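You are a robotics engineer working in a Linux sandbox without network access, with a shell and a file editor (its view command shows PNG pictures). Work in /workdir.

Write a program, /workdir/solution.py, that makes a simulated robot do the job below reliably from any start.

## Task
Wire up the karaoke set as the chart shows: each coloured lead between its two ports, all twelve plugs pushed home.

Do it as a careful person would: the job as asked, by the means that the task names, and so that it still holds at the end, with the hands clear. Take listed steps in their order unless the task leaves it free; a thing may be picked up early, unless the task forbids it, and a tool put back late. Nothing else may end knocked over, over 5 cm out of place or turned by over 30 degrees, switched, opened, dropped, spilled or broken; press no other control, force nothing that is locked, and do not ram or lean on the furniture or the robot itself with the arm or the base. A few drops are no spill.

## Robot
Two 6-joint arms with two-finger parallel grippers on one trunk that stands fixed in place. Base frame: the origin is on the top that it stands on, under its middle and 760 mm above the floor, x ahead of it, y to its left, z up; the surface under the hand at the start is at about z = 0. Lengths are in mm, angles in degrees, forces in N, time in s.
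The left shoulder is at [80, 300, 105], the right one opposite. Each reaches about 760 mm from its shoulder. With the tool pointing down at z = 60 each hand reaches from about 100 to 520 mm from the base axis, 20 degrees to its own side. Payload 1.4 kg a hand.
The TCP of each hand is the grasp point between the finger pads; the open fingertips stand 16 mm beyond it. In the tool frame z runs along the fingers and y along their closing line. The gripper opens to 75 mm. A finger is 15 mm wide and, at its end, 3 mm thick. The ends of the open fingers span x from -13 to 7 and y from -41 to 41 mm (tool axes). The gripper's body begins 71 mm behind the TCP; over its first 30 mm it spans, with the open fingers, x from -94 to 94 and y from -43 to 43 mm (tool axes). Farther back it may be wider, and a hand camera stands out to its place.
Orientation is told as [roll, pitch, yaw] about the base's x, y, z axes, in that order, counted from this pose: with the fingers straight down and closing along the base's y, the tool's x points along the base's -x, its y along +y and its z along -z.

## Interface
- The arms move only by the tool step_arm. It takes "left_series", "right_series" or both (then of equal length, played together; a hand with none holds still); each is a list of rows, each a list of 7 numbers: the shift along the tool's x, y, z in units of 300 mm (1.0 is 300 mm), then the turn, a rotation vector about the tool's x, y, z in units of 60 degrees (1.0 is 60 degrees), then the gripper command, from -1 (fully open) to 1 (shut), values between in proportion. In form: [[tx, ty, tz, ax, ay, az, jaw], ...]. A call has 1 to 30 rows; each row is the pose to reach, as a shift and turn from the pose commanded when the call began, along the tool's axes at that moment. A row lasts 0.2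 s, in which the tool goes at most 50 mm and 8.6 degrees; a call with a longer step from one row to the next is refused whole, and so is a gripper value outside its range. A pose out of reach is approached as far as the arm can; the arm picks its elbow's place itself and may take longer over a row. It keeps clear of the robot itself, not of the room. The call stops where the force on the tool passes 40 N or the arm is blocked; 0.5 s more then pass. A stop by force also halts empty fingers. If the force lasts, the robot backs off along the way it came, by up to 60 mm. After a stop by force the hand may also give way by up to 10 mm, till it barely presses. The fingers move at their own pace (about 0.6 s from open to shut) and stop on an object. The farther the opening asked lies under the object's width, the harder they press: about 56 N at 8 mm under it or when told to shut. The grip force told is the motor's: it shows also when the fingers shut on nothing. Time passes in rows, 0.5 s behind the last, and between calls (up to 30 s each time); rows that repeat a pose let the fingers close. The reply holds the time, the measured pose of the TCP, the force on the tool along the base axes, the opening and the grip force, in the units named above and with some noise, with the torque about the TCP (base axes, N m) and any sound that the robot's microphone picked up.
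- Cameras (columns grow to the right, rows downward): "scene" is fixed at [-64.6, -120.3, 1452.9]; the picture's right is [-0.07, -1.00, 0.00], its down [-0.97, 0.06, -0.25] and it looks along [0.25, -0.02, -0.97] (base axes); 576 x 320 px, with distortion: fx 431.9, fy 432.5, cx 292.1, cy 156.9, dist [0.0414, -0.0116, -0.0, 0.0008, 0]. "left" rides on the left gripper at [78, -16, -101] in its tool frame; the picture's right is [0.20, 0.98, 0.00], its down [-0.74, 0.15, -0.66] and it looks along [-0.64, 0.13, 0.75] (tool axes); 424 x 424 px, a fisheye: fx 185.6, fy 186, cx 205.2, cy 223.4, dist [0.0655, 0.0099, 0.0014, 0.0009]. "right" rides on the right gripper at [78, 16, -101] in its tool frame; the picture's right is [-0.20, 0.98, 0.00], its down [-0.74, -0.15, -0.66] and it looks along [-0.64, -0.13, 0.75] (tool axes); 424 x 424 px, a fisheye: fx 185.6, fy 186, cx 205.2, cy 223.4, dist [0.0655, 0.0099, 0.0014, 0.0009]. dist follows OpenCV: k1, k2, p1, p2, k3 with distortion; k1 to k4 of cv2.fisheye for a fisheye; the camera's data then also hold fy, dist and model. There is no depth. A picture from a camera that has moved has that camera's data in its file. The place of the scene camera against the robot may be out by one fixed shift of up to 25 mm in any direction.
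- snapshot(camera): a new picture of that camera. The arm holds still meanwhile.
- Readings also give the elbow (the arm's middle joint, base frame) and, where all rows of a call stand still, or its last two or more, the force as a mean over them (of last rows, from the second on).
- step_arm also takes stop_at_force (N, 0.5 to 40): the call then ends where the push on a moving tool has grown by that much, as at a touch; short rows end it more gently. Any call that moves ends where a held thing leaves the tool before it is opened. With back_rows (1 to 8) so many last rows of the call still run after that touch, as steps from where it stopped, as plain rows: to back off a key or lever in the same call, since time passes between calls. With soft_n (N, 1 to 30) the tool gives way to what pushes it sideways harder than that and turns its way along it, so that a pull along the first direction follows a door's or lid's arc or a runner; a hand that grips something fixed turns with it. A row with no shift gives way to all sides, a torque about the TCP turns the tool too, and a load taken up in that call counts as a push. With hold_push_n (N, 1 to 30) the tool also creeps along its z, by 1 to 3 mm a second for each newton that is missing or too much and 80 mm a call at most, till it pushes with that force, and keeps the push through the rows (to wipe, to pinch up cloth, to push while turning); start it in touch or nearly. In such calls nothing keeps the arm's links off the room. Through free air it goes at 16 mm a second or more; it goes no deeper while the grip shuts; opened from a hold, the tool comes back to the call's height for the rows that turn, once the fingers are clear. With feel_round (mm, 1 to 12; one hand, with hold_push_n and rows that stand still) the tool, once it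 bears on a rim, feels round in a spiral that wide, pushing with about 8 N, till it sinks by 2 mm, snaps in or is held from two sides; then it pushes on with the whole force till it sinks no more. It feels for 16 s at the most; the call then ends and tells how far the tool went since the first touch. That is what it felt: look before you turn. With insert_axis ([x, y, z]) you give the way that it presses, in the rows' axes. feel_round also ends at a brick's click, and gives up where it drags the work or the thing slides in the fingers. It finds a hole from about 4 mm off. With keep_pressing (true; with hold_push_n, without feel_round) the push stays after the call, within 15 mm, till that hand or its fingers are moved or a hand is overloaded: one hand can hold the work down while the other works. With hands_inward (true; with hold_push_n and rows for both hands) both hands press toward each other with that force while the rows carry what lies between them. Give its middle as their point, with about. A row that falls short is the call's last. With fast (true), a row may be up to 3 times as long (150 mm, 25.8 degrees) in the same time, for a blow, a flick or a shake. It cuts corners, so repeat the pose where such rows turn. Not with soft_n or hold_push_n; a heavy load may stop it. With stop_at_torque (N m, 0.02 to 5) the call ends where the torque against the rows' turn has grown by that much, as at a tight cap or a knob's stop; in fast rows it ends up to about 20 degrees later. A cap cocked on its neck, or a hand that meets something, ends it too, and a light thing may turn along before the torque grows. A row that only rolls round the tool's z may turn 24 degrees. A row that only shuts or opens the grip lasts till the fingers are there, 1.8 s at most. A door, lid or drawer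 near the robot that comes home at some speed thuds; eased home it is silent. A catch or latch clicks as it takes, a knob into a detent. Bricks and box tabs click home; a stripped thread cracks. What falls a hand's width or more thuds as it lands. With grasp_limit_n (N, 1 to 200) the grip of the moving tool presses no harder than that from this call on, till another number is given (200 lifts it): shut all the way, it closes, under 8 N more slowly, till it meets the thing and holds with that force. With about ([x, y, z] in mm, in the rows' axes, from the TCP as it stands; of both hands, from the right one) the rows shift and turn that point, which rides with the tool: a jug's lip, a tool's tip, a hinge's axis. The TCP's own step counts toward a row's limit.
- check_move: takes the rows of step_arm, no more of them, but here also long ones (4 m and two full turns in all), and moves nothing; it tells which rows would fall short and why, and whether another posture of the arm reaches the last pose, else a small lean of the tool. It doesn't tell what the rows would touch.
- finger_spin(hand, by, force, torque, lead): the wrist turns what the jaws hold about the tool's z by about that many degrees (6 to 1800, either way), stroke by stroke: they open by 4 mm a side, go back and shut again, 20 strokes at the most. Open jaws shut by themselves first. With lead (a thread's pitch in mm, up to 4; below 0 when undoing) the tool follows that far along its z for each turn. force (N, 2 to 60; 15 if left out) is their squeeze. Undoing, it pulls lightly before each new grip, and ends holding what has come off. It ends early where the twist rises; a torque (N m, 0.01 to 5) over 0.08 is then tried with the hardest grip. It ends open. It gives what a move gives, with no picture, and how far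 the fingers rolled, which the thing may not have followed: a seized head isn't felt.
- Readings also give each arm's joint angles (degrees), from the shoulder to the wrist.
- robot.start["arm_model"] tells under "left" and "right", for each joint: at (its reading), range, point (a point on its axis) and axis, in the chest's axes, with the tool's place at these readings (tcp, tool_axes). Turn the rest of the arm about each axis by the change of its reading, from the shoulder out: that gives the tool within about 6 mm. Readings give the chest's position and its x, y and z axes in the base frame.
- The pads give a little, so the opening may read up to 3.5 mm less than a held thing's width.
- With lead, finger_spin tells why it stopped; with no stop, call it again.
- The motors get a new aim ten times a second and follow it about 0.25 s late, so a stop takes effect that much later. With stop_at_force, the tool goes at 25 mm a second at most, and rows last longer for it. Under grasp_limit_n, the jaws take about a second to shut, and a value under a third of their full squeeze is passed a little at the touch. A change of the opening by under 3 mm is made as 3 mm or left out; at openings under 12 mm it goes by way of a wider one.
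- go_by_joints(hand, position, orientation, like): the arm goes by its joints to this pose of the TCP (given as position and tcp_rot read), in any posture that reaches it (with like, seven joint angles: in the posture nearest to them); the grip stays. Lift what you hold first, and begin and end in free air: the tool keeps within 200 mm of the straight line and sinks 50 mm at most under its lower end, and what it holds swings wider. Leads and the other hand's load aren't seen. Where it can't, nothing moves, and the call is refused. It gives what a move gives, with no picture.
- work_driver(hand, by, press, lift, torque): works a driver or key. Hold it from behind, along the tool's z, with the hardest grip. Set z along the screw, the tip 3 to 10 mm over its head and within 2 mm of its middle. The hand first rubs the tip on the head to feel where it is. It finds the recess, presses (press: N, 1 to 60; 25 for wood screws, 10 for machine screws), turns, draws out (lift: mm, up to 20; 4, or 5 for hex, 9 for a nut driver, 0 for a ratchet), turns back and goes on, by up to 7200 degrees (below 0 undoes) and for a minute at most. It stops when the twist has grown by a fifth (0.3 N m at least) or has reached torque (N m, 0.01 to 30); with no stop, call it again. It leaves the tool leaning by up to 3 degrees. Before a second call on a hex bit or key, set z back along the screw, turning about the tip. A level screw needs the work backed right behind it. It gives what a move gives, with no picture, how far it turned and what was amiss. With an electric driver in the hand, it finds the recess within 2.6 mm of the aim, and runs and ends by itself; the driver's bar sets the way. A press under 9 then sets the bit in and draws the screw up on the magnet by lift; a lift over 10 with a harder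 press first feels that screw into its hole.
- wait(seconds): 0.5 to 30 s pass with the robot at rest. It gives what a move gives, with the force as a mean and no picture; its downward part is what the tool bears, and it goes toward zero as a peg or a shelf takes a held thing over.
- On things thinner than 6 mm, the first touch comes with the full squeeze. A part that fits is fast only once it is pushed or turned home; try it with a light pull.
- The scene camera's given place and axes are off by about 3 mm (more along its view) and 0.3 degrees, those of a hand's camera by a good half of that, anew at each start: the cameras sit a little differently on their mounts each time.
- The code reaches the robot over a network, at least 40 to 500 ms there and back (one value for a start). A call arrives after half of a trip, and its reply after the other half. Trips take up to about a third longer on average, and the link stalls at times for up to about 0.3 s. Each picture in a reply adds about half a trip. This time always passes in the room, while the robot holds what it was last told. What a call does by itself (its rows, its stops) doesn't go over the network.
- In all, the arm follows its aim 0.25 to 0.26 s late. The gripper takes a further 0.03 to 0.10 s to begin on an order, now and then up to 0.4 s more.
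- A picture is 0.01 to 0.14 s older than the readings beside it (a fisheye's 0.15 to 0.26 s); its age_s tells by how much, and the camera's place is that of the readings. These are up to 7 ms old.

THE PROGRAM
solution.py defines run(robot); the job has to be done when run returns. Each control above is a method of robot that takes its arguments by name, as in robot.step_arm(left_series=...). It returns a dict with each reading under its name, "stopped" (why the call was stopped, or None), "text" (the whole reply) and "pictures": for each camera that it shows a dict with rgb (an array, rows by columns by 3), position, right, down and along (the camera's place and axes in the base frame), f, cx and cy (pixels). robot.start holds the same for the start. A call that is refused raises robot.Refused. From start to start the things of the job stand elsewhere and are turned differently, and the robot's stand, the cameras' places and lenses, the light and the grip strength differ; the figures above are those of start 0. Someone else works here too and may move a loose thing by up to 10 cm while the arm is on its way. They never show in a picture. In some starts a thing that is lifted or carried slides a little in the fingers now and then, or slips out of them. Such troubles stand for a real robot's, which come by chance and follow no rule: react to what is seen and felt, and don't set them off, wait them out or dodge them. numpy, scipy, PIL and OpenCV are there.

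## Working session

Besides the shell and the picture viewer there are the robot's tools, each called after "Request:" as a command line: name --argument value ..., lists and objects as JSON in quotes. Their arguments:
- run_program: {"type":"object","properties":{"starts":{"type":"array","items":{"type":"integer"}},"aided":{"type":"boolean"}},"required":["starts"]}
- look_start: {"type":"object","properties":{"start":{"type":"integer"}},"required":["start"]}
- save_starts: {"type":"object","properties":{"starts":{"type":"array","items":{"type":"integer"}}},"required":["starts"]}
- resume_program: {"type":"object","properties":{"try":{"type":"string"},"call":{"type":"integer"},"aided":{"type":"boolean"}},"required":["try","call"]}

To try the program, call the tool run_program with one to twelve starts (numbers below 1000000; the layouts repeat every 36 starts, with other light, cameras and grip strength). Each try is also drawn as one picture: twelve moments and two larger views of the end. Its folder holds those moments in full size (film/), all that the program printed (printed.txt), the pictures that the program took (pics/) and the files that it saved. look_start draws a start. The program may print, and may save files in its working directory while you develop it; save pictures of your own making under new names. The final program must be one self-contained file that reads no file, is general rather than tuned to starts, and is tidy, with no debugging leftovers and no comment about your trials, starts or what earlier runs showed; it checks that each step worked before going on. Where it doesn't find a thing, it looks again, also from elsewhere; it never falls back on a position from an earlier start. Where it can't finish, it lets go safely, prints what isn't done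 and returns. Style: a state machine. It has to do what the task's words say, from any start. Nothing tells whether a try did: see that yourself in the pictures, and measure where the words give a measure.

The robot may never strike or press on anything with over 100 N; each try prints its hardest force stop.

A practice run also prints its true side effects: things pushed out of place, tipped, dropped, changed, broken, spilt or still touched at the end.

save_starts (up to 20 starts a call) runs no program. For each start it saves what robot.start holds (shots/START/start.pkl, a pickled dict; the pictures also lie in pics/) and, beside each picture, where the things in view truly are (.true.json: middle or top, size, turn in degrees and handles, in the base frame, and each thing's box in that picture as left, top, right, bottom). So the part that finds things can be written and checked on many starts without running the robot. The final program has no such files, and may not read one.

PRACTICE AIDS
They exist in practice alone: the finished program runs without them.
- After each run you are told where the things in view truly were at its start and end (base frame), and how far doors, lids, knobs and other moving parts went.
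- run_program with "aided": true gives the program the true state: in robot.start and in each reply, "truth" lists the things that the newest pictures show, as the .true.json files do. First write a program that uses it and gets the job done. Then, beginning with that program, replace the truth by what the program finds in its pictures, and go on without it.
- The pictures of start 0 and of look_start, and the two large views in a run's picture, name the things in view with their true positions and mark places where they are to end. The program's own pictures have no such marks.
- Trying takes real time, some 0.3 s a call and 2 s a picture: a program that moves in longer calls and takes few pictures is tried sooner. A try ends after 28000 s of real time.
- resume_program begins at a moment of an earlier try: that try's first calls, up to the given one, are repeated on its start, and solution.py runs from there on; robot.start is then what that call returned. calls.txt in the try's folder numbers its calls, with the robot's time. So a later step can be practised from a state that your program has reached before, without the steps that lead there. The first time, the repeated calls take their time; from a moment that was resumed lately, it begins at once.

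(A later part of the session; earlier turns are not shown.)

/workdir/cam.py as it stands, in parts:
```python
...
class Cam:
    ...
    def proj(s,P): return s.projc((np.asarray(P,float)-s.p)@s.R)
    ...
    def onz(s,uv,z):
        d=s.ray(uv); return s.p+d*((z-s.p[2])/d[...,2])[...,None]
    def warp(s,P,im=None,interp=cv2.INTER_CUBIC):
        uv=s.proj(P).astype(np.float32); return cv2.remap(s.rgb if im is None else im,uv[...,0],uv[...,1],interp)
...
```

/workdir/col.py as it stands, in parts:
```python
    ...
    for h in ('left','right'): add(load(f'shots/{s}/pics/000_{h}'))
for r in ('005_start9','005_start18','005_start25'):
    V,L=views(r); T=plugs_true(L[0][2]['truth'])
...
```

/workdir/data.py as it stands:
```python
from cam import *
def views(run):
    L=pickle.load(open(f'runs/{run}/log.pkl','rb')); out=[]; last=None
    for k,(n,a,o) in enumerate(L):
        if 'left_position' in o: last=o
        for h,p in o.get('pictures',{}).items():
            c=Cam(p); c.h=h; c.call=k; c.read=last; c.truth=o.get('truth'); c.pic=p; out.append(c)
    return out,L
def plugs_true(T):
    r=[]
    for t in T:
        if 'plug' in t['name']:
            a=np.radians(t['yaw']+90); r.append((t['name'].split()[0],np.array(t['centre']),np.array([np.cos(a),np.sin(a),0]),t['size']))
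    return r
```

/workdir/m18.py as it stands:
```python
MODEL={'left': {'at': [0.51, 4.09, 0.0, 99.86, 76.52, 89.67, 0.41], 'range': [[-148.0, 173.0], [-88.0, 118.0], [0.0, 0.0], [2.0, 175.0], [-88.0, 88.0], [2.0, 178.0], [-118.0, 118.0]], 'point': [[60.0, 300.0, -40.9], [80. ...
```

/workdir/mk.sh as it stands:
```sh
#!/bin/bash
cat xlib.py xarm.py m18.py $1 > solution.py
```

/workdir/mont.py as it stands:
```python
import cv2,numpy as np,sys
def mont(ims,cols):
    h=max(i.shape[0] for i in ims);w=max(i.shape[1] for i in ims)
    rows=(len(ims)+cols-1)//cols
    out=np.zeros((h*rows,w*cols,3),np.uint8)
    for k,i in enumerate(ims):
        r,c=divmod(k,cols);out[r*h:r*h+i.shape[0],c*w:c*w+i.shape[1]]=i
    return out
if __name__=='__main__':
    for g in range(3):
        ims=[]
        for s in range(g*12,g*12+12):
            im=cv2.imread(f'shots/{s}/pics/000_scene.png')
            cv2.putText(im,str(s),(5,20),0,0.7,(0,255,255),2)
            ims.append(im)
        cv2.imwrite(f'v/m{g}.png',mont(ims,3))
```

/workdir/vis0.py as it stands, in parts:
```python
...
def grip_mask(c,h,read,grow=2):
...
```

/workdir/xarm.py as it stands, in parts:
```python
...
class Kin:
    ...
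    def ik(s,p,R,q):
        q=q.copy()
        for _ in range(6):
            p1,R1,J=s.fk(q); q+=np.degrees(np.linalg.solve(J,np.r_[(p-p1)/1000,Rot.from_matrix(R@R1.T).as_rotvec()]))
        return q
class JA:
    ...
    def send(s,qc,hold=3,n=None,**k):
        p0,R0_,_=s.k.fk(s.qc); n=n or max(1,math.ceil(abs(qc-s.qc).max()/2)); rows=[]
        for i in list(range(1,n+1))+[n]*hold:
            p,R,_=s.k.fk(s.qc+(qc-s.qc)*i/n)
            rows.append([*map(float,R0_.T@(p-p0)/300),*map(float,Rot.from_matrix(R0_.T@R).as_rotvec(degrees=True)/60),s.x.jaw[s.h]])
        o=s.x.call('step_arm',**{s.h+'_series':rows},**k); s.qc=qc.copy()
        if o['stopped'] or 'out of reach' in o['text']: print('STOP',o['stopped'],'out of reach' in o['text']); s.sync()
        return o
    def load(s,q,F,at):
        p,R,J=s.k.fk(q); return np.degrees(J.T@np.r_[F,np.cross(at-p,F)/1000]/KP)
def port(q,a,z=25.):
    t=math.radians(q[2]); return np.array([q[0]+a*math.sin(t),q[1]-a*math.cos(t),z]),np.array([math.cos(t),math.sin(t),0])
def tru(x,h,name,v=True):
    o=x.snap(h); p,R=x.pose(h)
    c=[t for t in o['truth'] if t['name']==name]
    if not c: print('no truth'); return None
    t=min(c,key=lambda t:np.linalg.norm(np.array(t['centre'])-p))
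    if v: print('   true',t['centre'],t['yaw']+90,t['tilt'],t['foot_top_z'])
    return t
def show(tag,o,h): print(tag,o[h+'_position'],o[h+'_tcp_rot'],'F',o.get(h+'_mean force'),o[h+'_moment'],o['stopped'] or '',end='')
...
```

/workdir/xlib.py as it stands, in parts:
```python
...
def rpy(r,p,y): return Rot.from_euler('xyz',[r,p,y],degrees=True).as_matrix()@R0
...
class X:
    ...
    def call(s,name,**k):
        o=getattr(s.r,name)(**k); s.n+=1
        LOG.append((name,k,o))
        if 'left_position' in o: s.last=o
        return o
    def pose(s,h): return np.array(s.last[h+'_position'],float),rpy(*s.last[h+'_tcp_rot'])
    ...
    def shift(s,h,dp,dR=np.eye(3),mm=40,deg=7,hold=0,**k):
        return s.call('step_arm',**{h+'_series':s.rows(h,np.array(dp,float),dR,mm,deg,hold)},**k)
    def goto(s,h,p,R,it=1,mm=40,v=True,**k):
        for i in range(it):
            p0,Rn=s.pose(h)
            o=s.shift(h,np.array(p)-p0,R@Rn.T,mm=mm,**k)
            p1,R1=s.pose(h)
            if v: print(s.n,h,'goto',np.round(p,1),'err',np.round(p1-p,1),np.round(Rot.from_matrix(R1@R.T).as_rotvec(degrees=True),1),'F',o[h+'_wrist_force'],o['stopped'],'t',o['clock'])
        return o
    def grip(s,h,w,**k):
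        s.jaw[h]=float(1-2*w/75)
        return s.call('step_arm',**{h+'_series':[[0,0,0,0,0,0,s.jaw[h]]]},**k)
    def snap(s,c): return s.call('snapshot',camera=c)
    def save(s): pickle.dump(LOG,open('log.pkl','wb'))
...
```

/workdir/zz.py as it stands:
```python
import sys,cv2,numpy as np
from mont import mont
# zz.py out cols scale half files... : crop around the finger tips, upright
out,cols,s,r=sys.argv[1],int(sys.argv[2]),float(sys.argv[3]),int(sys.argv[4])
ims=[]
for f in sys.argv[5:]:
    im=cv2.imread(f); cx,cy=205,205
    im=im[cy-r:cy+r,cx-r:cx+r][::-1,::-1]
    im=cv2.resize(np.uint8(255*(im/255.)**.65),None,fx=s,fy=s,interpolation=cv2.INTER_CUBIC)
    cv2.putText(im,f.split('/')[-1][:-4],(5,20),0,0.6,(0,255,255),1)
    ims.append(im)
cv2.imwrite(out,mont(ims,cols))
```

View /workdir/v/a.png

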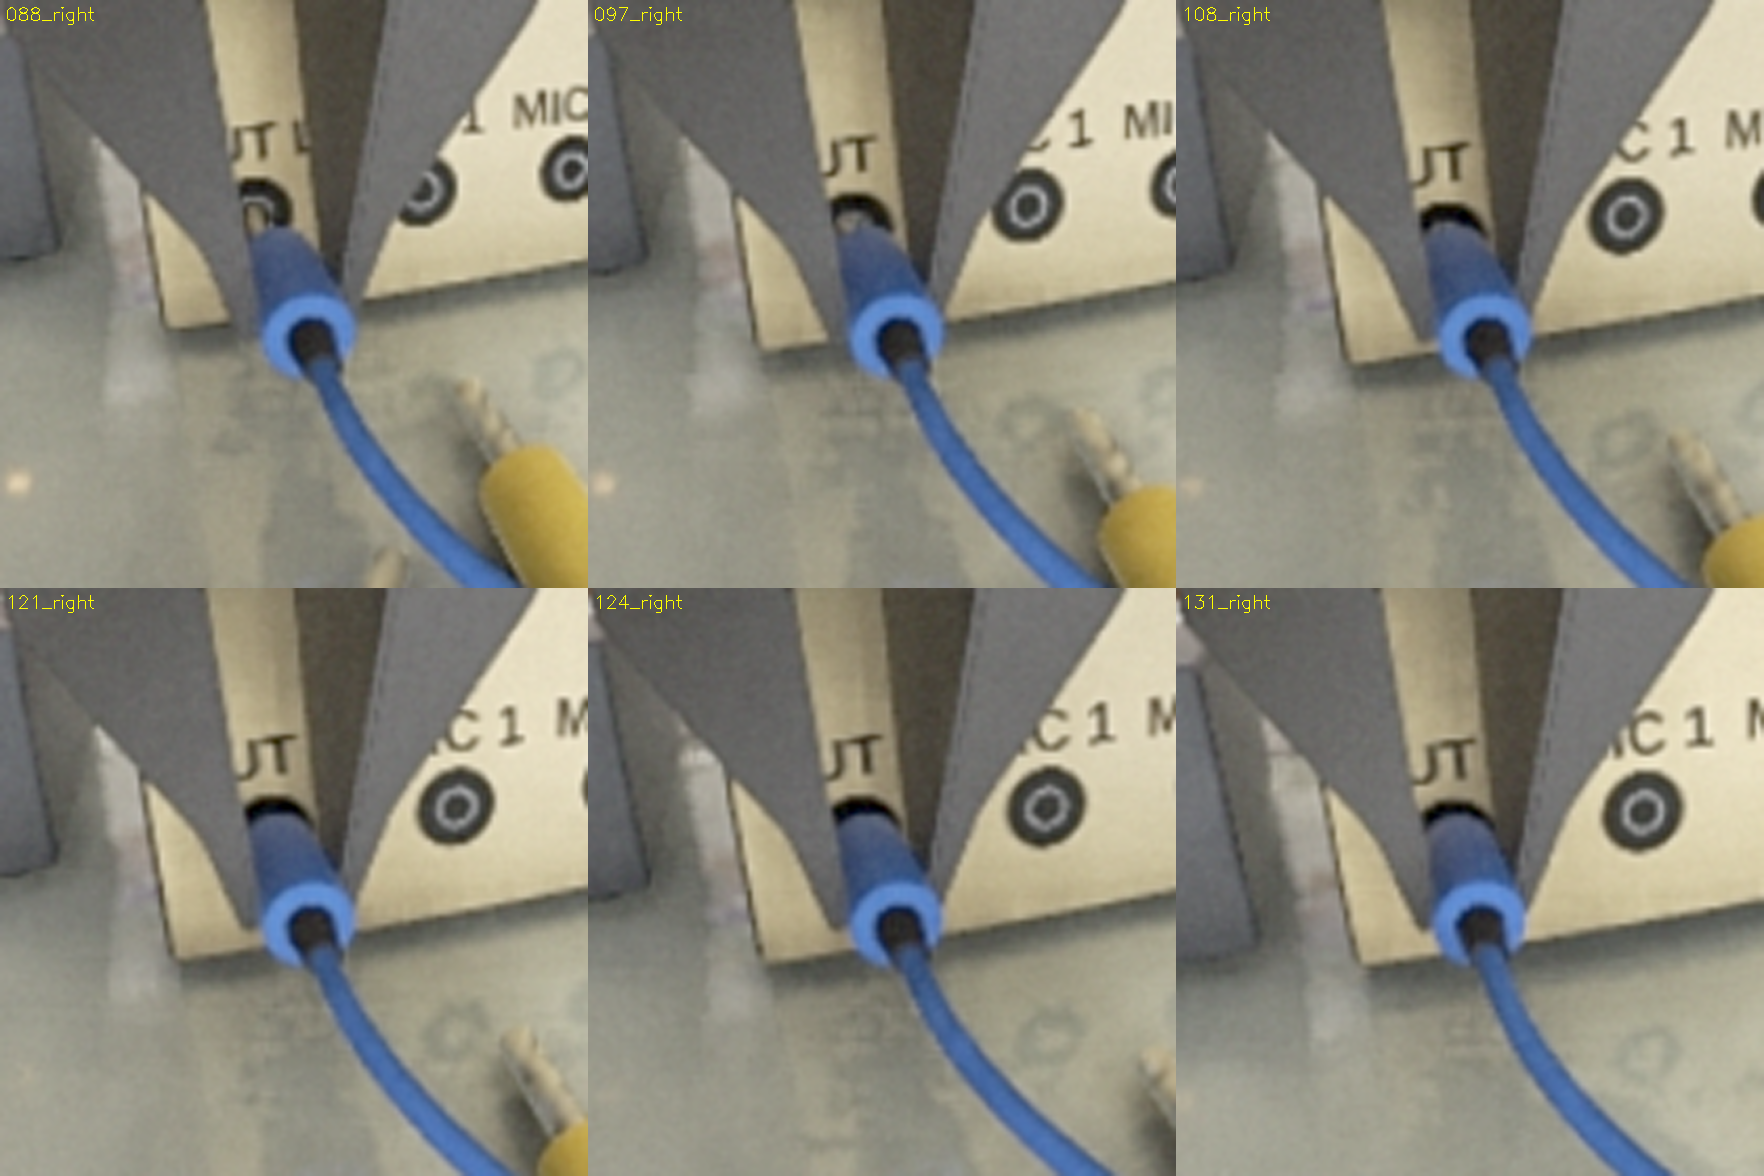

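```bash
cd /workdir && cat > h2.py <<'EOF'
from vis0 import *
from mont import mont
ims=[]
for run in ('005_start18','005_start9','005_start25'):
  V,L=views(run); V=[v for v in V if v.h!='scene' and v.truth]
  for col in ('yellow','blue','red','purple'):
    best=None
    for c in V:
        m=grip_mask(c,c.h,c.read,2)
        for n,p,a,s in plugs_true(c.truth):
            if n!=col: continue
            d=p-c.p; D=np.linalg.norm(d); uv=c.proj(p+np.linspace(-45,45,9)[:,None]*a)
            if uv.min()<2 or uv.max()>421 or m[np.int32(uv[:,1]),np.int32(uv[:,0])].any(): continue
            sc=np.sqrt(1-(d@a/D)**2)**3/D
            if best is None or sc>best[0]: best=(sc,c,p,a,s)
    if best is None: continue
    sc,c,p,a,s=best; d=p-c.p; l=np.cross(a,d); l/=np.linalg.norm(l)
    u,v=np.meshgrid(np.arange(-50,50,1/6),np.arange(-16,16,1/6))
    im=c.warp(p+u[...,None]*a+v[...,None]*l)[...,::-1].copy()
    for t in range(-40,41,10): cv2.line(im,(300+6*t,0),(300+6*t,25),(255,255,255),1)
    cv2.putText(im,'%s D%.0f ang%.0f'%(s,np.linalg.norm(d),np.degrees(np.arccos(d@a/np.linalg.norm(d)))),(5,185),0,.5,(255,255,255)); ims.append(im)
cv2.imwrite('v/a.png',mont(ims,3))
EOF
python3 h2.py
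```

```text
(no output)
```

View /workdir/v/a.png

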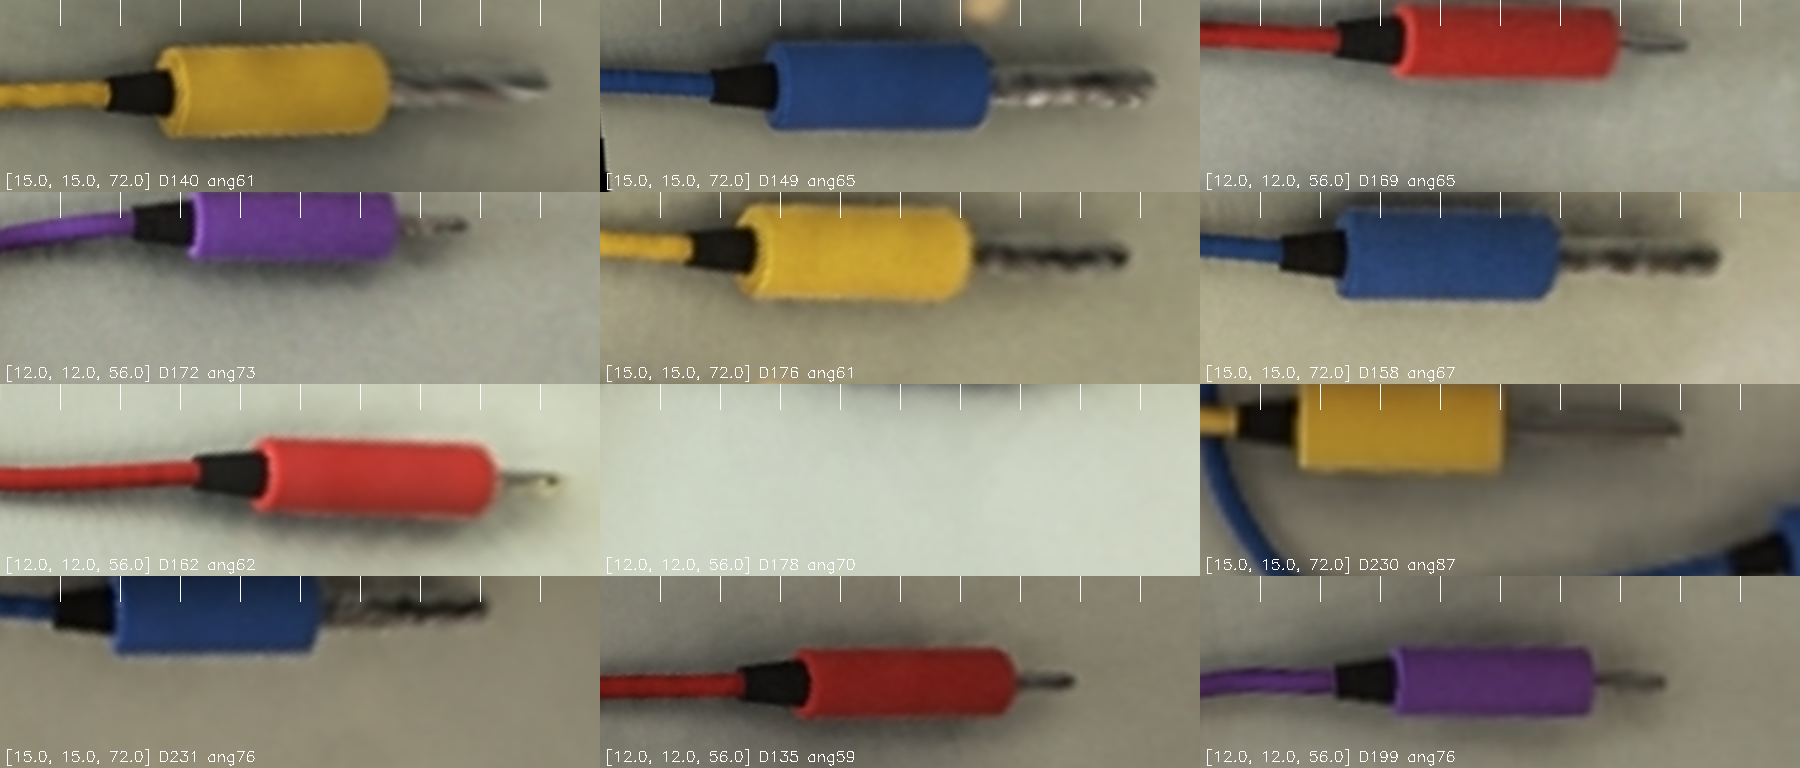

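```bash
cd /workdir && cat > e8.py <<'EOF'
def snd(o):
    t=[l for l in o['text'].split('\n') if not l.startswith(('left_','right_','chest','clock','left joints','right joints'))]
    if t: print('TEXT',t)
def run(robot):
    x=X(robot); x.jaw={'left':1.,'right':1.}
    try:
        h,name='right','blue plug'; P,n=port((358.5,-201.3,-.3),-100,29.5)
        for k in range(4):
            t=tru(x,h,name,0); e=P-n*(36+14-3*k)-np.array(t['centre'])
            x.shift(h,e,hold=3)
        a=JA(x,h,MODEL); p0,Rd=x.pose(h); tip=Rd.T@(n*51+[0,0,-10]); t0=p0+Rd@tip; F=0; bias=np.zeros(6); d=0
        for k in range(22):
            p,R=x.pose(h); t=p+R@tip; dn=(t-t0)@n
            if k and dn-d<1.2: F+=1.2
            if F>6.5: break
            d=dn; base=t0+n*d if d<10 else t
            q=a.q(); qd=a.k.ik(base+n*2.5-Rd@tip,Rd,q)
            if d<10: bias+=.5*(a.k.ik(base-Rd@tip,Rd,q)-q)
            o=a.send(qd+bias+a.load(qd,F*n,t)); snd(o)
        show('in',o,h); tru(x,h,name); F=6.5
        for amp in (1,2,3):
          for w in ([0,1,0],[0,-1,0],[0,0,1],[0,0,-1]):
            p,R=x.pose(h); t=p+R@tip; c=t-n*10; W=Rot.from_rotvec(np.array(w)*amp,degrees=True).as_matrix(); Rw=W@Rd
            q=a.q(); qd=a.k.ik(c+W@(n*10)+n*1-Rw@tip,Rw,q)
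            o=a.send(qd+bias+a.load(qd,F*n,t)); p,R=x.pose(h); snd(o)
            print(amp,w,'tip',p+R@tip-t0,end=' '); show('',o,h); tru(x,h,name)
    finally: x.save()
EOF
./mk.sh e8.py
```

```text
(no output)
```

Request:
resume_program --try "006_start18" --call 60 --aided true

```text
start 18: the program ran to its end; ended at 106 s after 51 calls; force stops 0; side effects: kk blue lead a is still touched; kk green lead b is still touched; picture: runs/011_start18/film.png
truly, at the start (base frame, mm): blue lead middle [170.0, 43.0, 3.0]; blue plug middle [281.0, -175.0, 8.0], turned -90.0 degrees; blue plug middle [265.0, 266.0, 8.0], turned -89.0 degrees; yellow lead middle [171.0, 47.0, 5.0]; yellow plug middle [273.0, -129.0, 8.0], turned -90.0 degrees; yellow plug middle [240.0, 228.0, 8.0], turned -86.0 degrees; green lead middle [174.0, 54.0, 3.0]; green plug middle [241.0, -90.0, 8.0], turned -98.0 degrees; green plug middle [249.0, 180.0, 8.0], turned -98.0 degrees; purple lead middle [208.0, -460.0, 2.0]; purple plug middle [268.0, -320.0, 6.0], turned -86.0 degrees; purple plug middle [275.0, -593.0, 6.0], turned -87.0 degrees; red lead middle [201.0, -452.0, 2.0]; red plug middle [282.0, -275.0, 6.0], turned -90.0 degrees; red plug middle [282.0, -630.0, 6.0], turned -90.0 degrees; orange lead middle [133.0, -445.0, 3.0]
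truly, at the end (base frame, mm): blue lead middle [178.0, 61.0, 7.0]; blue plug middle [346.0, -98.0, 30.0], turned -92.0 degrees; blue plug middle [265.0, 266.0, 8.0], turned -90.0 degrees; yellow lead middle [182.0, 54.0, 4.0]; yellow plug middle [273.0, -129.0, 8.0], turned -93.0 degrees; yellow plug middle [240.0, 228.0, 8.0], turned -89.0 degrees; green lead middle [258.0, 64.0, 8.0]; green plug middle [242.0, -87.0, 8.0], turned -123.0 degrees; green plug middle [397.0, 179.0, 23.0], turned -89.0 degrees; purple lead middle [208.0, -460.0, 2.0]; purple plug middle [268.0, -320.0, 6.0], turned -86.0 degrees; purple plug middle [275.0, -593.0, 6.0], turned -87.0 degrees; red lead middle [201.0, -452.0, 2.0]; red plug middle [282.0, -275.0, 6.0], turned -90.0 degrees; red plug middle [282.0, -630.0, 6.0], turned -90.0 degrees; orange lead middle [133.0, -445.0, 3.0]
in [327.6, -96.6, 44.3] [0.1, -30.4, 0.0] F [-7.45, -0.76, -0.76] [-0.01, 0.01, 0.02]    true [341.0, -100.0, 30.0] 0.0 90 [22.0, 38.0]
1 [0, 1, 0] tip [25.23  0.62  0.94]  [327.9, -96.6, 44.5] [-0.1, -30.1, 0.1] F [-9.39, -1.51, -2.01] [0.0, -0.09, -0.06]    true [341.0, -100.0, 30.0] 0.0 89 [22.0, 39.0]
1 [0, -1, 0] tip [25.62  0.59  1.22]  [328.1, -96.6, 43.8] [0.0, -31.2, 0.0] F [-4.91, 2.41, 2.04] [-0.06, 0.11, 0.01]    true [341.0, -100.0, 30.0] 0.0 90 [22.0, 38.0]
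1 [0, 0, 1] tip [26.03  0.7   0.68]  [328.6, -97.2, 43.7] [0.0, -30.7, 0.8] F [-8.07, 0.02, -0.72] [0.01, -0.03, -0.09]    true [341.0, -100.0, 30.0] 1.0 90 [22.0, 38.0]
1 [0, 0, -1] tip [25.78  0.82  0.81]  [328.4, -95.9, 44.1] [0.1, -30.4, -0.6] F [-9.32, -3.62, -1.08] [0.09, -0.01, 0.07]    true [341.0, -100.0, 30.0] -1.0 90 [22.0, 38.0]
2 [0, 1, 0] tip [26.34  0.83  0.16]  [329.2, -96.3, 44.6] [-0.4, -29.1, 0.2] F [-10.71, -2.45, -2.53] [-0.01, -0.18, -0.02]    true [342.0, -100.0, 31.0] 0.0 89 [22.0, 39.0]
2 [0, -1, 0] tip [26.11  0.65  1.06]  [328.5, -96.6, 43.1] [0.1, -31.8, 0.0] F [-3.81, 1.91, 2.68] [-0.02, 0.28, 0.04]    true [342.0, -100.0, 29.0] 0.0 91 [21.0, 38.0]
2 [0, 0, 1] tip [26.74  0.89  0.57]  [329.3, -97.4, 43.5] [0.2, -30.8, 1.1] F [-10.09, -0.89, -0.53] [0.05, -0.06, -0.18]    true [342.0, -100.0, 30.0] 1.0 90 [22.0, 38.0]
2 [0, 0, -1] tip [26.19  0.71  0.5 ]  [328.8, -95.7, 43.7] [-0.4, -30.5, -0.6] F [-8.49, -3.75, -0.63] [-0.01, 0.07, 0.21]    true [342.0, -100.0, 30.0] -1.0 90 [22.0, 38.0]
3 [0, 1, 0] tip [29.84  1.52 -0.29]  [332.8, -95.5, 44.6] [0.6, -28.6, -0.6] F [-7.78, -0.5, -3.22] [0.29, -0.63, 0.07]    true [345.0, -99.0, 31.0] -1.0 89 [22.0, 39.0]
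3 [0, -1, 0] tip [30.43  1.98  1.38]  [332.7, -95.0, 42.7] [0.7, -32.6, -0.7] F [-4.54, 1.14, 3.46] [-0.04, 0.35, -0.04]    true [346.0, -98.0, 29.0] -1.0 91 [21.0, 38.0]
3 [0, 0, 1] tip [30.61  2.19  1.13]  [333.1, -95.9, 43.7] [1.2, -31.2, 0.2] F [-9.82, 0.02, -1.08] [0.06, -0.11, -0.38]    true [346.0, -99.0, 30.0] 0.0 90 [22.0, 38.0]
3 [0, 0, -1] tip [31.14  1.81  0.92]  [333.8, -93.8, 44.3] [-0.4, -30.3, -1.5] F [-7.85, -3.35, -1.83] [0.1, 0.01, 0.23]    true [346.0, -98.0, 30.0] -2.0 89 [22.0, 39.0]
```

```bash
cd /workdir && cat runs/011_start18/printed.txt | head -4
```

```text
in [327.6, -96.6, 44.3] [0.1, -30.4, 0.0] F [-7.45, -0.76, -0.76] [-0.01, 0.01, 0.02]    true [341.0, -100.0, 30.0] 0.0 90 [22.0, 38.0]
1 [0, 1, 0] tip [25.23  0.62  0.94]  [327.9, -96.6, 44.5] [-0.1, -30.1, 0.1] F [-9.39, -1.51, -2.01] [0.0, -0.09, -0.06]    true [341.0, -100.0, 30.0] 0.0 89 [22.0, 39.0]
1 [0, -1, 0] tip [25.62  0.59  1.22]  [328.1, -96.6, 43.8] [0.0, -31.2, 0.0] F [-4.91, 2.41, 2.04] [-0.06, 0.11, 0.01]    true [341.0, -100.0, 30.0] 0.0 90 [22.0, 38.0]
1 [0, 0, 1] tip [26.03  0.7   0.68]  [328.6, -97.2, 43.7] [0.0, -30.7, 0.8] F [-8.07, 0.02, -0.72] [0.01, -0.03, -0.09]    true [341.0, -100.0, 30.0] 1.0 90 [22.0, 38.0]
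```

```bash
cd /workdir && grep -n "" runs/011_start18/calls.txt | sed -n 58,92p | tr '\n' ';'; cat > e9.py <<'EOF'
def run(robot):
    x=X(robot); x.jaw={'left':1.,'right':1.}
    try:
        h,name='right','blue plug'
        o=x.call('step_arm',right_series=[[0,0,0,0,0,0,1]],stop_at_force=5)
        show('start',o,h); tru(x,h,name)
    finally: x.save()
EOF
python3 - <<'EOF'
s=open('/workdir/e8.py').read()
i=s.index("        show('in'"); 
s=s[:i]+'''        show('in',o,h); tru(x,h,name)
        a.send(a.q()); a.send(a.q()); show('relaxed',x.last,h); tru(x,h,name)
        x.grip(h,30); x.shift(h,[0,0,45],hold=2); tru(x,h,name)
        x.goto(h,[335,-101,85],rpy(0,0,0)); tru(x,h,name)
        x.goto(h,[335,-101,75],rpy(0,0,70)); tru(x,h,name)
        x.goto(h,[335,-101,120],rpy(0,10,70)); tru(x,h,name)
    finally: x.save()
'''
open('/workdir/e9.py','w').write(s.replace("x.goto(h,[335,-101,85],rpy(0,0,0))","x.goto(h,[320,-101,105],rpy(0,0,0))").replace("[335,-101,75]","[335,-70,110]").replace("[335,-101,120]","[345,-40,110]"))
EOF
./mk.sh e9.py
```

```text
58:58 50.1 s snapshot;59:59 51.4 s step_arm;60:60 52.2 s step_arm;61:61 52.3 s snapshot;62:62 53.8 s step_arm;63:63 53.9 s snapshot;64:64 55.4 s step_arm;65:65 55.4 s snapshot;66:66 56.9 s step_arm;67:67 57.0 s snapshot;68:68 58.5 s step_arm;69:69 59.9 s step_arm;70:70 61.3 s step_arm;71:71 62.7 s step_arm;72:72 64.1 s step_arm;73:73 65.5 s step_arm;74:74 67.0 s step_arm;75:75 68.4 s step_arm;76:76 69.8 s step_arm;77:77 71.3 s step_arm;78:78 72.7 s step_arm;79:79 74.1 s step_arm;80:80 75.5 s step_arm;81:81 76.9 s step_arm;82:82 78.3 s step_arm;83:83 79.8 s step_arm;84:84 81.2 s step_arm;85:85 82.6 s step_arm;86:86 84.0 s step_arm;87:87 84.1 s snapshot;88:88 85.6 s step_arm;89:89 85.7 s snapshot;90:90 87.4 s step_arm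;91:91 87.5 s snapshot;92:92 88.9 s step_arm;
```

Request:
resume_program --try "006_start18" --call 60 --aided true

```text
start 18: the program ran to its end; ended at 90 s after 34 calls; force stops 0; side effects: kk green lead b is still touched; picture: runs/012_start18/film.png
truly, at the start (base frame, mm): blue lead middle [170.0, 43.0, 3.0]; blue plug middle [281.0, -175.0, 8.0], turned -90.0 degrees; blue plug middle [265.0, 266.0, 8.0], turned -89.0 degrees; yellow lead middle [171.0, 47.0, 5.0]; yellow plug middle [273.0, -129.0, 8.0], turned -90.0 degrees; yellow plug middle [240.0, 228.0, 8.0], turned -86.0 degrees; green lead middle [174.0, 54.0, 3.0]; green plug middle [241.0, -90.0, 8.0], turned -98.0 degrees; green plug middle [249.0, 180.0, 8.0], turned -98.0 degrees; purple lead middle [208.0, -460.0, 2.0]; purple plug middle [268.0, -320.0, 6.0], turned -86.0 degrees; purple plug middle [275.0, -593.0, 6.0], turned -87.0 degrees; red lead middle [201.0, -452.0, 2.0]; red plug middle [282.0, -275.0, 6.0], turned -90.0 degrees; red plug middle [282.0, -630.0, 6.0], turned -90.0 degrees; orange lead middle [133.0, -445.0, 3.0]
truly, at the end (base frame, mm): blue lead middle [176.0, 60.0, 7.0]; blue plug middle [341.0, -100.0, 30.0], turned -90.0 degrees; blue plug middle [265.0, 266.0, 8.0], turned -90.0 degrees; yellow lead middle [183.0, 54.0, 4.0]; yellow plug middle [273.0, -129.0, 8.0], turned -93.0 degrees; yellow plug middle [240.0, 228.0, 8.0], turned -89.0 degrees; green lead middle [258.0, 64.0, 8.0]; green plug middle [242.0, -87.0, 8.0], turned -123.0 degrees; green plug middle [397.0, 179.0, 23.0], turned -89.0 degrees; purple lead middle [208.0, -460.0, 2.0]; purple plug middle [268.0, -320.0, 6.0], turned -86.0 degrees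; purple plug middle [275.0, -593.0, 6.0], turned -87.0 degrees; red lead middle [201.0, -452.0, 2.0]; red plug middle [282.0, -630.0, 6.0], turned -90.0 degrees; orange lead middle [133.0, -445.0, 3.0]; orange plug middle [245.0, -229.0, 8.0], turned -92.0 degrees
in [327.8, -96.5, 44.4] [-0.2, -29.8, 0.3] F [-8.45, -0.3, -0.66] [-0.07, -0.06, -0.04]    true [341.0, -100.0, 31.0] 0.0 89 [22.0, 39.0]
relaxed [326.1, -95.7, 43.9] [-0.1, -29.4, 0.7] F [-0.63, -0.3, 0.14] [0.03, -0.09, 0.01]    true [341.0, -100.0, 31.0] 0.0 89 [22.0, 39.0]
   true [341.0, -100.0, 30.0] 0.0 90 [22.0, 38.0]
29 right goto [ 320 -101  105] err [ 0.  -0.2  3.7] [ 0.3 -0.4 -0.3] F [-4.3, -2.3, -2.8] None t 85.0
   true [341.0, -100.0, 30.0] 0.0 90 [22.0, 38.0]
31 right goto [335 -70 110] err [ 1.9 -0.1  0. ] [ 0.   0.1 -0.2] F [-2.7, -3.9, -3.1] None t 88.0
   true [341.0, -100.0, 30.0] 0.0 90 [22.0, 38.0]
33 right goto [345 -40 110] err [ -3.8 -15.3  -0.4] [ 4.9 -1.5  0.4] F [-6.5, -6.7, -3.3] None t 89.4
   true [341.0, -100.0, 30.0] 0.0 90 [22.0, 38.0]
```

```bash
cd /workdir && P=runs/012_start18/pics; F=($(ls $P/*_right.png | tail -4)); python3 zz.py v/a.png 2 3.4 130 ${F[@]}
```

```text
(no output)
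```

View /workdir/v/a.png

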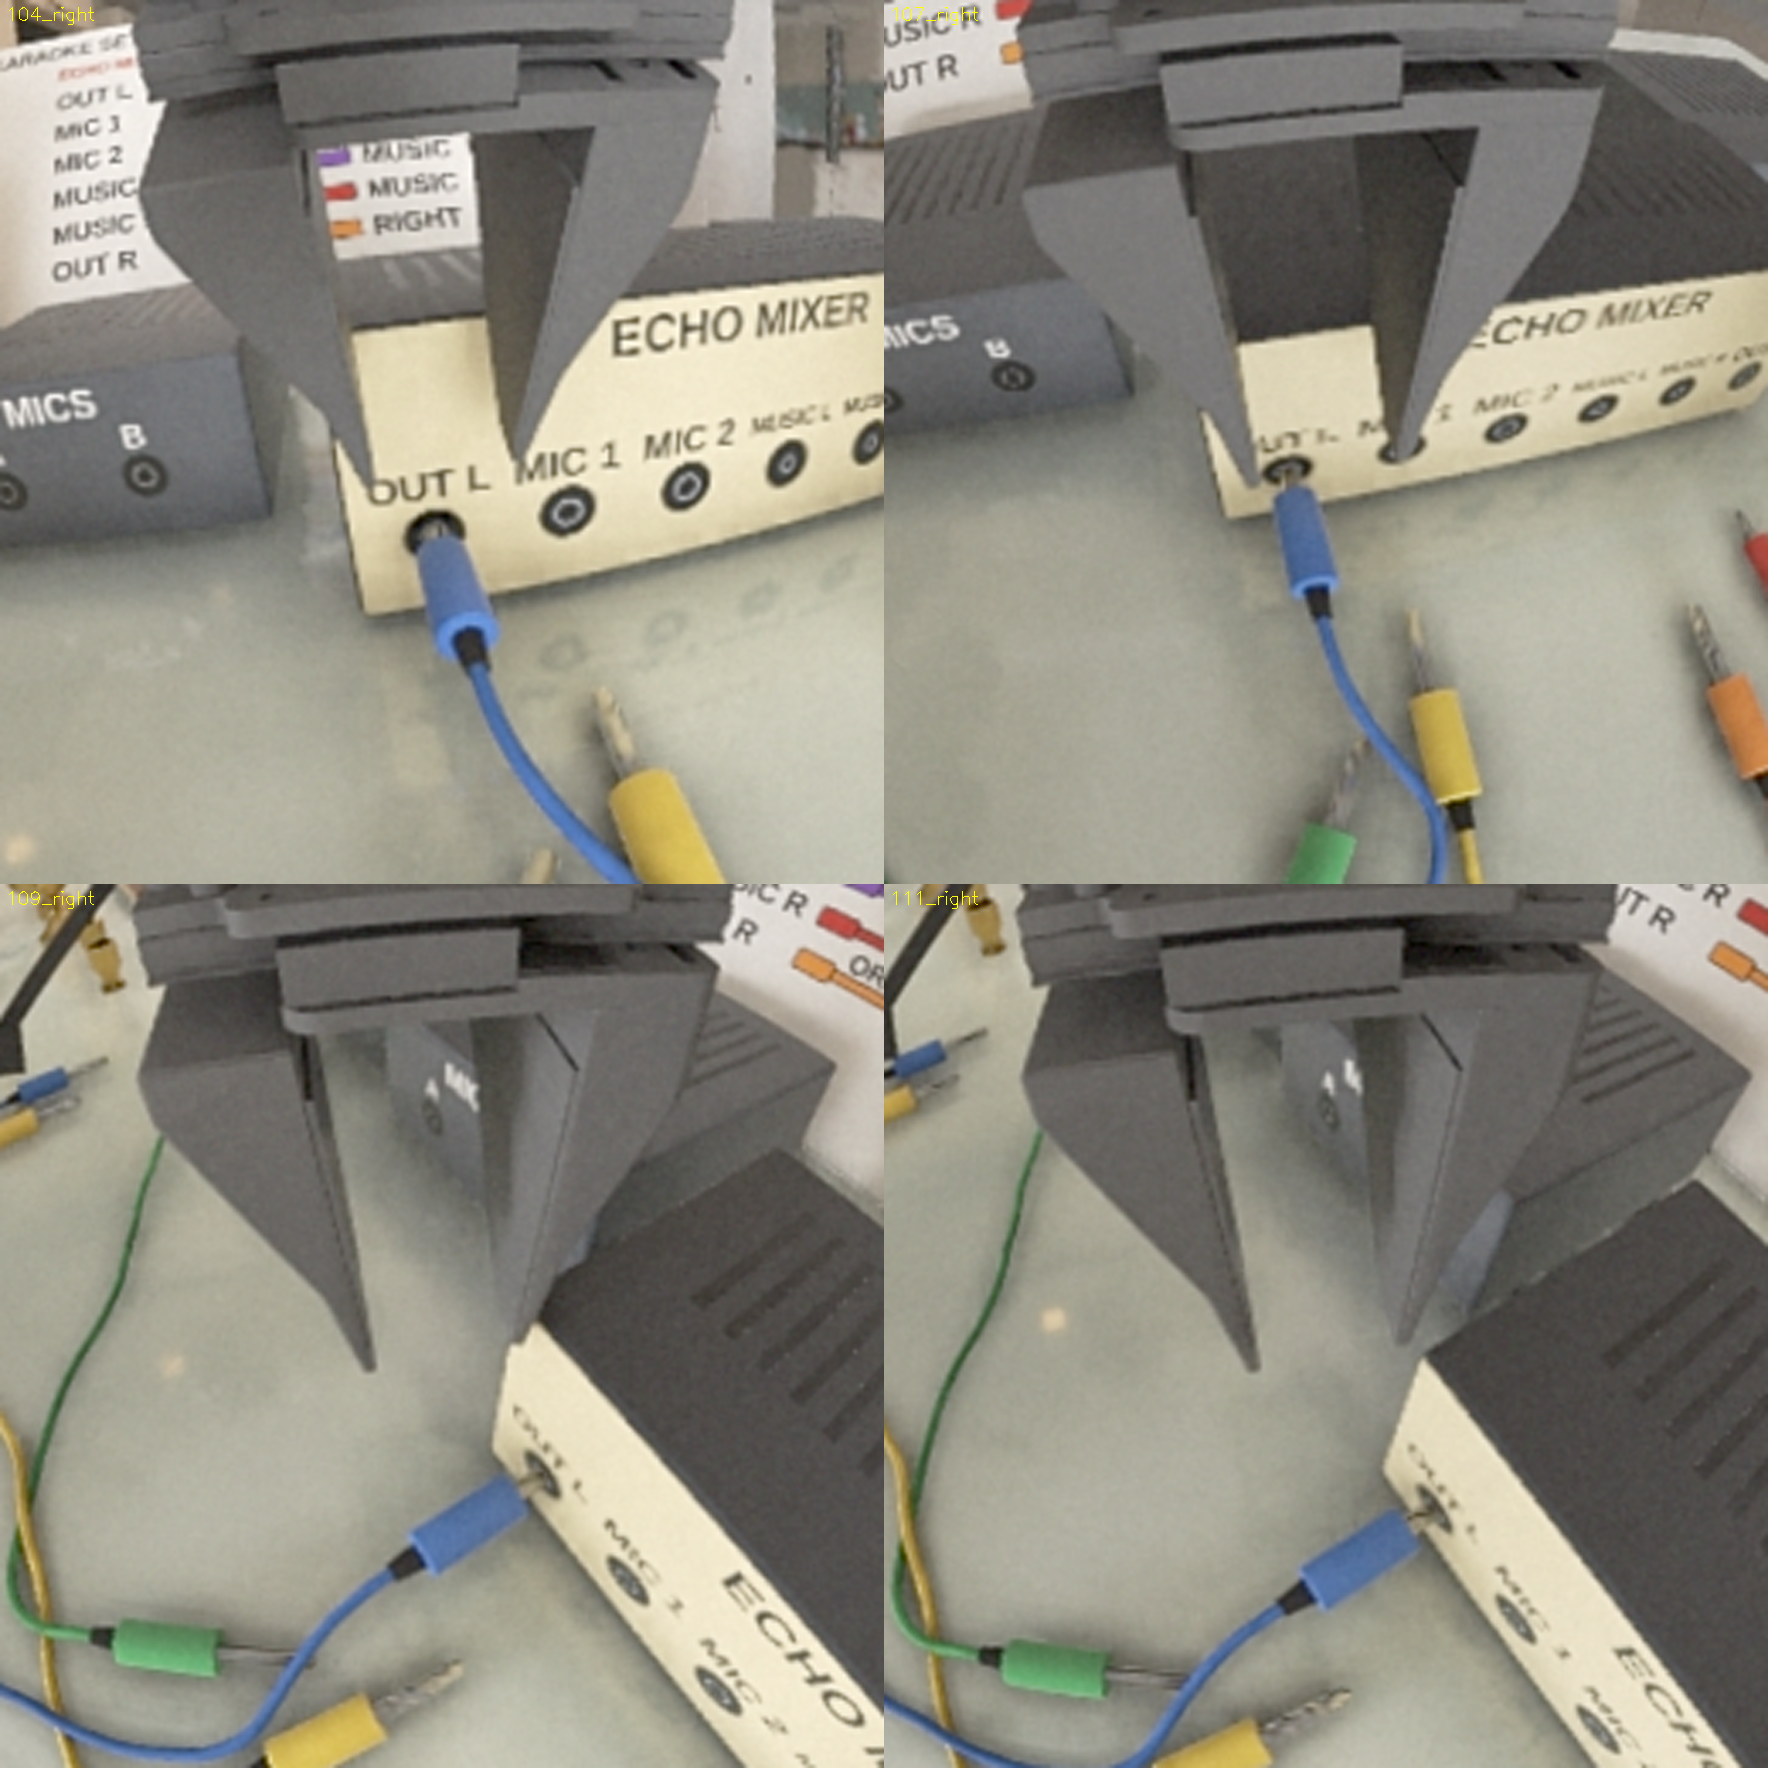

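```bash
cd /workdir && python3 - <<'EOF'
from cam import *
c=load('runs/012_start18/pics/111_right')
for u,v in ((538,474),(816,298)):
    uv=np.array([335-1-(u+.5)/3.4+.5,335-1-(v+.5)/3.4+.5]); print(c.onz(uv,98).round())
EOF
python3 - <<'EOF'
s=open('/workdir/e8.py').read()
i=s.index("        show('in'"); 
s=s[:i]+'''        show('in',o,h); tru(x,h,name)
        x.grip('left',30); x.shift('left',[-30,0,90]); x.goto('left',[370,176,150],rpy(0,-30,0)); x.grip('left',0)
        x.goto('left',[400,60,160],rpy(0,-20,-40)); x.goto('left',[465,-40,150],rpy(0,-20,-50));x.goto('left',[465,-95,140],rpy(0,-20,-50)); x.snap('left'); x.snap('scene')
        o=x.shift('left',[0,0,-25],hold=2); show('L',o,'left'); print()
        for k in range(6):
            o=x.shift('left',[0,0,-6],hold=3); show('L',o,'left'); print()
            if o['left_mean force'][2]>24: break
        for F in (6,8,10,12,14,16,18,20,22,24):
          for k in range(2):
            p,R=x.pose(h); t=p+R@tip; q=a.q(); qd=a.k.ik(t+n*2-Rd@tip,Rd,q)
            o=a.send(qd+bias+a.load(qd,F*n,t)); snd(o); p,R=x.pose(h)
          print(F,'tip',p+R@tip-t0,end=' '); show('',o,h); tru(x,h,name)
          if (p+R@tip-t0)@n>45: break
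        a.send(a.q()); a.send(a.q()); show('relaxed',x.last,h); tru(x,h,name)
        for F in (2,4,6,8,10,12,14,16):
            p,R=x.pose(h); t=p+R@tip; q=a.q(); qd=a.k.ik(t-n*2-Rd@tip,Rd,q)
            o=a.send(qd+bias+a.load(qd,-F*n,t)); snd(o); p,R=x.pose(h)
            print(-F,'tip',p+R@tip-t0,end=' '); show('',o,h); tru(x,h,name)
            if (p+R@tip-t0)@n<15: break
    finally: x.save()
'''
open('/workdir/e10.py','w').write(s)
EOF
./mk.sh e10.py
```

```text
[355. -73.  98.]
[460. -72.  98.]
```

```bash
cd /workdir && sed -i "s/x.goto('left',\[400,60,160\],rpy(0,-20,-40)); x.goto('left',\[465,-40,150\],rpy(0,-20,-50));x.goto('left',\[465,-95,140\],rpy(0,-20,-50))/x.goto('left',[370,60,160],rpy(0,-25,-50)); x.goto('left',[445,-30,150],rpy(0,-25,-80));x.goto('left',[445,-95,140],rpy(0,-25,-85))/" e10.py && ./mk.sh e10.py && grep -c "445,-95" solution.py
```

```text
1
```

Request:
resume_program --try "006_start18" --call 60 --aided true

```text
start 18: the program ran to its end; ended at 128 s after 70 calls; force stops 0; side effects: kk mics is still touched; kk blue lead a is still touched; picture: runs/013_start18/film.png
truly, at the start (base frame, mm): blue lead middle [170.0, 43.0, 3.0]; blue plug middle [281.0, -175.0, 8.0], turned -90.0 degrees; blue plug middle [265.0, 266.0, 8.0], turned -89.0 degrees; yellow lead middle [171.0, 47.0, 5.0]; yellow plug middle [273.0, -129.0, 8.0], turned -90.0 degrees; yellow plug middle [240.0, 228.0, 8.0], turned -86.0 degrees; green lead middle [174.0, 54.0, 3.0]; green plug middle [241.0, -90.0, 8.0], turned -98.0 degrees; green plug middle [249.0, 180.0, 8.0], turned -98.0 degrees; purple lead middle [208.0, -460.0, 2.0]; purple plug middle [268.0, -320.0, 6.0], turned -86.0 degrees; purple plug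 middle [275.0, -593.0, 6.0], turned -87.0 degrees; red lead middle [201.0, -452.0, 2.0]; red plug middle [282.0, -275.0, 6.0], turned -90.0 degrees; red plug middle [282.0, -630.0, 6.0], turned -90.0 degrees; orange lead middle [133.0, -445.0, 3.0]
truly, at the end (base frame, mm): blue lead middle [180.0, 60.0, 8.0]; blue plug middle [347.0, -97.0, 31.0], turned -91.0 degrees; yellow lead middle [182.0, 53.0, 4.0]; yellow plug middle [273.0, -129.0, 8.0], turned -93.0 degrees; green lead middle [254.0, 66.0, 3.0]; green plug middle [242.0, -87.0, 8.0], turned -122.0 degrees; green plug middle [389.0, 165.0, 8.0], turned -104.0 degrees; purple lead middle [208.0, -460.0, 2.0]; purple plug middle [268.0, -320.0, 6.0], turned -86.0 degrees; purple plug middle [275.0, -593.0, 6.0], turned -87.0 degrees; red lead middle [201.0, -452.0, 2.0]; red plug middle [282.0, -275.0, 6.0], turned -90.0 degrees; red plug middle [282.0, -630.0, 6.0], turned -90.0 degrees; orange lead middle [133.0, -445.0, 3.0]; orange plug middle [245.0, -229.0, 8.0], turned -92.0 degrees; orange plug middle [227.0, -669.0, 8.0], turned -92.0 degrees
[437.7, -29.4, 106.8] [-0.5, -24.6, -78.5] F [3.05, -2.36, 0.96] [0.01, 0.0, 0.05] 
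L [437.9, -29.9, 101.0] [-0.5, -24.6, -78.5] F [4.84, -3.45, 1.82] [0.03, 0.02, 0.03] 
L [437.4, -29.7, 95.5] [-0.5, -24.7, -78.6] F [5.85, -4.15, 2.9] [0.06, 0.06, 0.01] 
L [437.4, -29.6, 95.3] [-0.2, -25.0, -78.6] F [4.21, -2.95, 3.41] [0.11, 0.08, 0.0] 
L [437.2, -29.6, 95.0] [0.1, -25.4, -78.8] F [4.71, -3.47, 5.66] [0.1, 0.05, 0.01] 
6 tip [23.87  0.99  0.78]  [327.7, -96.5, 44.3] [-0.4, -29.7, 0.2] F [-7.34, -0.06, 0.09] [-0.04, 0.01, 0.01]    true [341.0, -100.0, 30.0] 0.0 89 [22.0, 39.0]
8 tip [25.31  0.56  0.96]  [329.1, -97.1, 44.3] [-0.4, -29.9, 0.4] F [-10.91, -0.85, -0.39] [0.0, 0.03, -0.05]    true [341.0, -100.0, 30.0] 0.0 89 [22.0, 39.0]
10 tip [34.02  1.73  2.03]  [337.6, -95.5, 44.3] [0.8, -31.1, -0.9] F [-8.82, 0.51, -1.69] [0.03, 0.16, -0.03]    true [350.0, -98.0, 30.0] -1.0 90 [22.0, 38.0]
12 tip [55.14  7.09  3.38]  [358.7, -87.2, 44.9] [3.2, -31.9, -5.8] F [-14.08, 0.72, -4.76] [-0.2, -0.1, -0.82]    true [370.0, -90.0, 30.0] -5.0 90 [22.0, 38.0]
relaxed [355.6, -85.0, 43.3] [3.7, -31.3, -6.1] F [-2.39, -1.0, 0.26] [0.01, -0.14, -0.23]    true [370.0, -90.0, 30.0] -5.0 90 [22.0, 38.0]
-2 tip [50.97 10.19  1.1 ]  [354.7, -84.5, 43.7] [3.1, -30.7, -5.3] F [-2.38, 0.77, -1.53] [0.38, -0.92, -0.76]    true [371.0, -90.0, 31.0] -5.0 89 [23.0, 39.0]
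-4 tip [49.51 11.17  1.14]  [353.3, -83.7, 44.1] [2.8, -30.3, -4.9] F [-1.24, -0.64, -3.16] [0.38, -0.89, -0.66]    true [371.0, -90.0, 31.0] -5.0 89 [23.0, 39.0]
-6 tip [47.98 11.27  0.06]  [351.8, -83.6, 43.2] [2.5, -30.1, -4.7] F [2.65, -0.35, -2.25] [0.34, -0.88, -0.55]    true [370.0, -90.0, 31.0] -5.0 89 [23.0, 39.0]
-8 tip [45.87 10.97 -0.44]  [349.7, -84.2, 42.8] [1.8, -30.0, -3.9] F [4.4, 0.67, -1.04] [0.3, -0.99, -0.53]    true [369.0, -91.0, 30.0] -5.0 89 [22.0, 38.0]
-10 tip [43.07 10.77 -1.14]  [346.9, -84.9, 42.2] [1.3, -29.9, -3.0] F [6.61, 0.9, 0.39] [0.12, -0.5, -0.41]    true [366.0, -92.0, 30.0] -4.0 89 [22.0, 38.0]
-12 tip [37.82 10.13 -1.3 ]  [341.7, -86.3, 42.4] [0.8, -29.5, -1.8] F [10.73, 1.53, 1.28] [-0.01, -0.23, -0.26]    true [362.0, -93.0, 30.0] -3.0 89 [22.0, 39.0]
-14 tip [31.14  9.35 -1.84]  [335.1, -88.0, 42.3] [0.4, -29.0, -0.5] F [12.23, 0.7, 2.11] [0.09, -0.27, -0.13]    true [355.0, -95.0, 31.0] -2.0 89 [22.0, 39.0]
-16 tip [21.62  7.88 -2.57]  [325.7, -90.2, 42.1] [0.0, -28.4, 0.6] F [13.28, 0.53, 2.67] [0.14, -0.38, -0.02]    true [347.0, -97.0, 31.0] -1.0 89 [22.0, 39.0]
```

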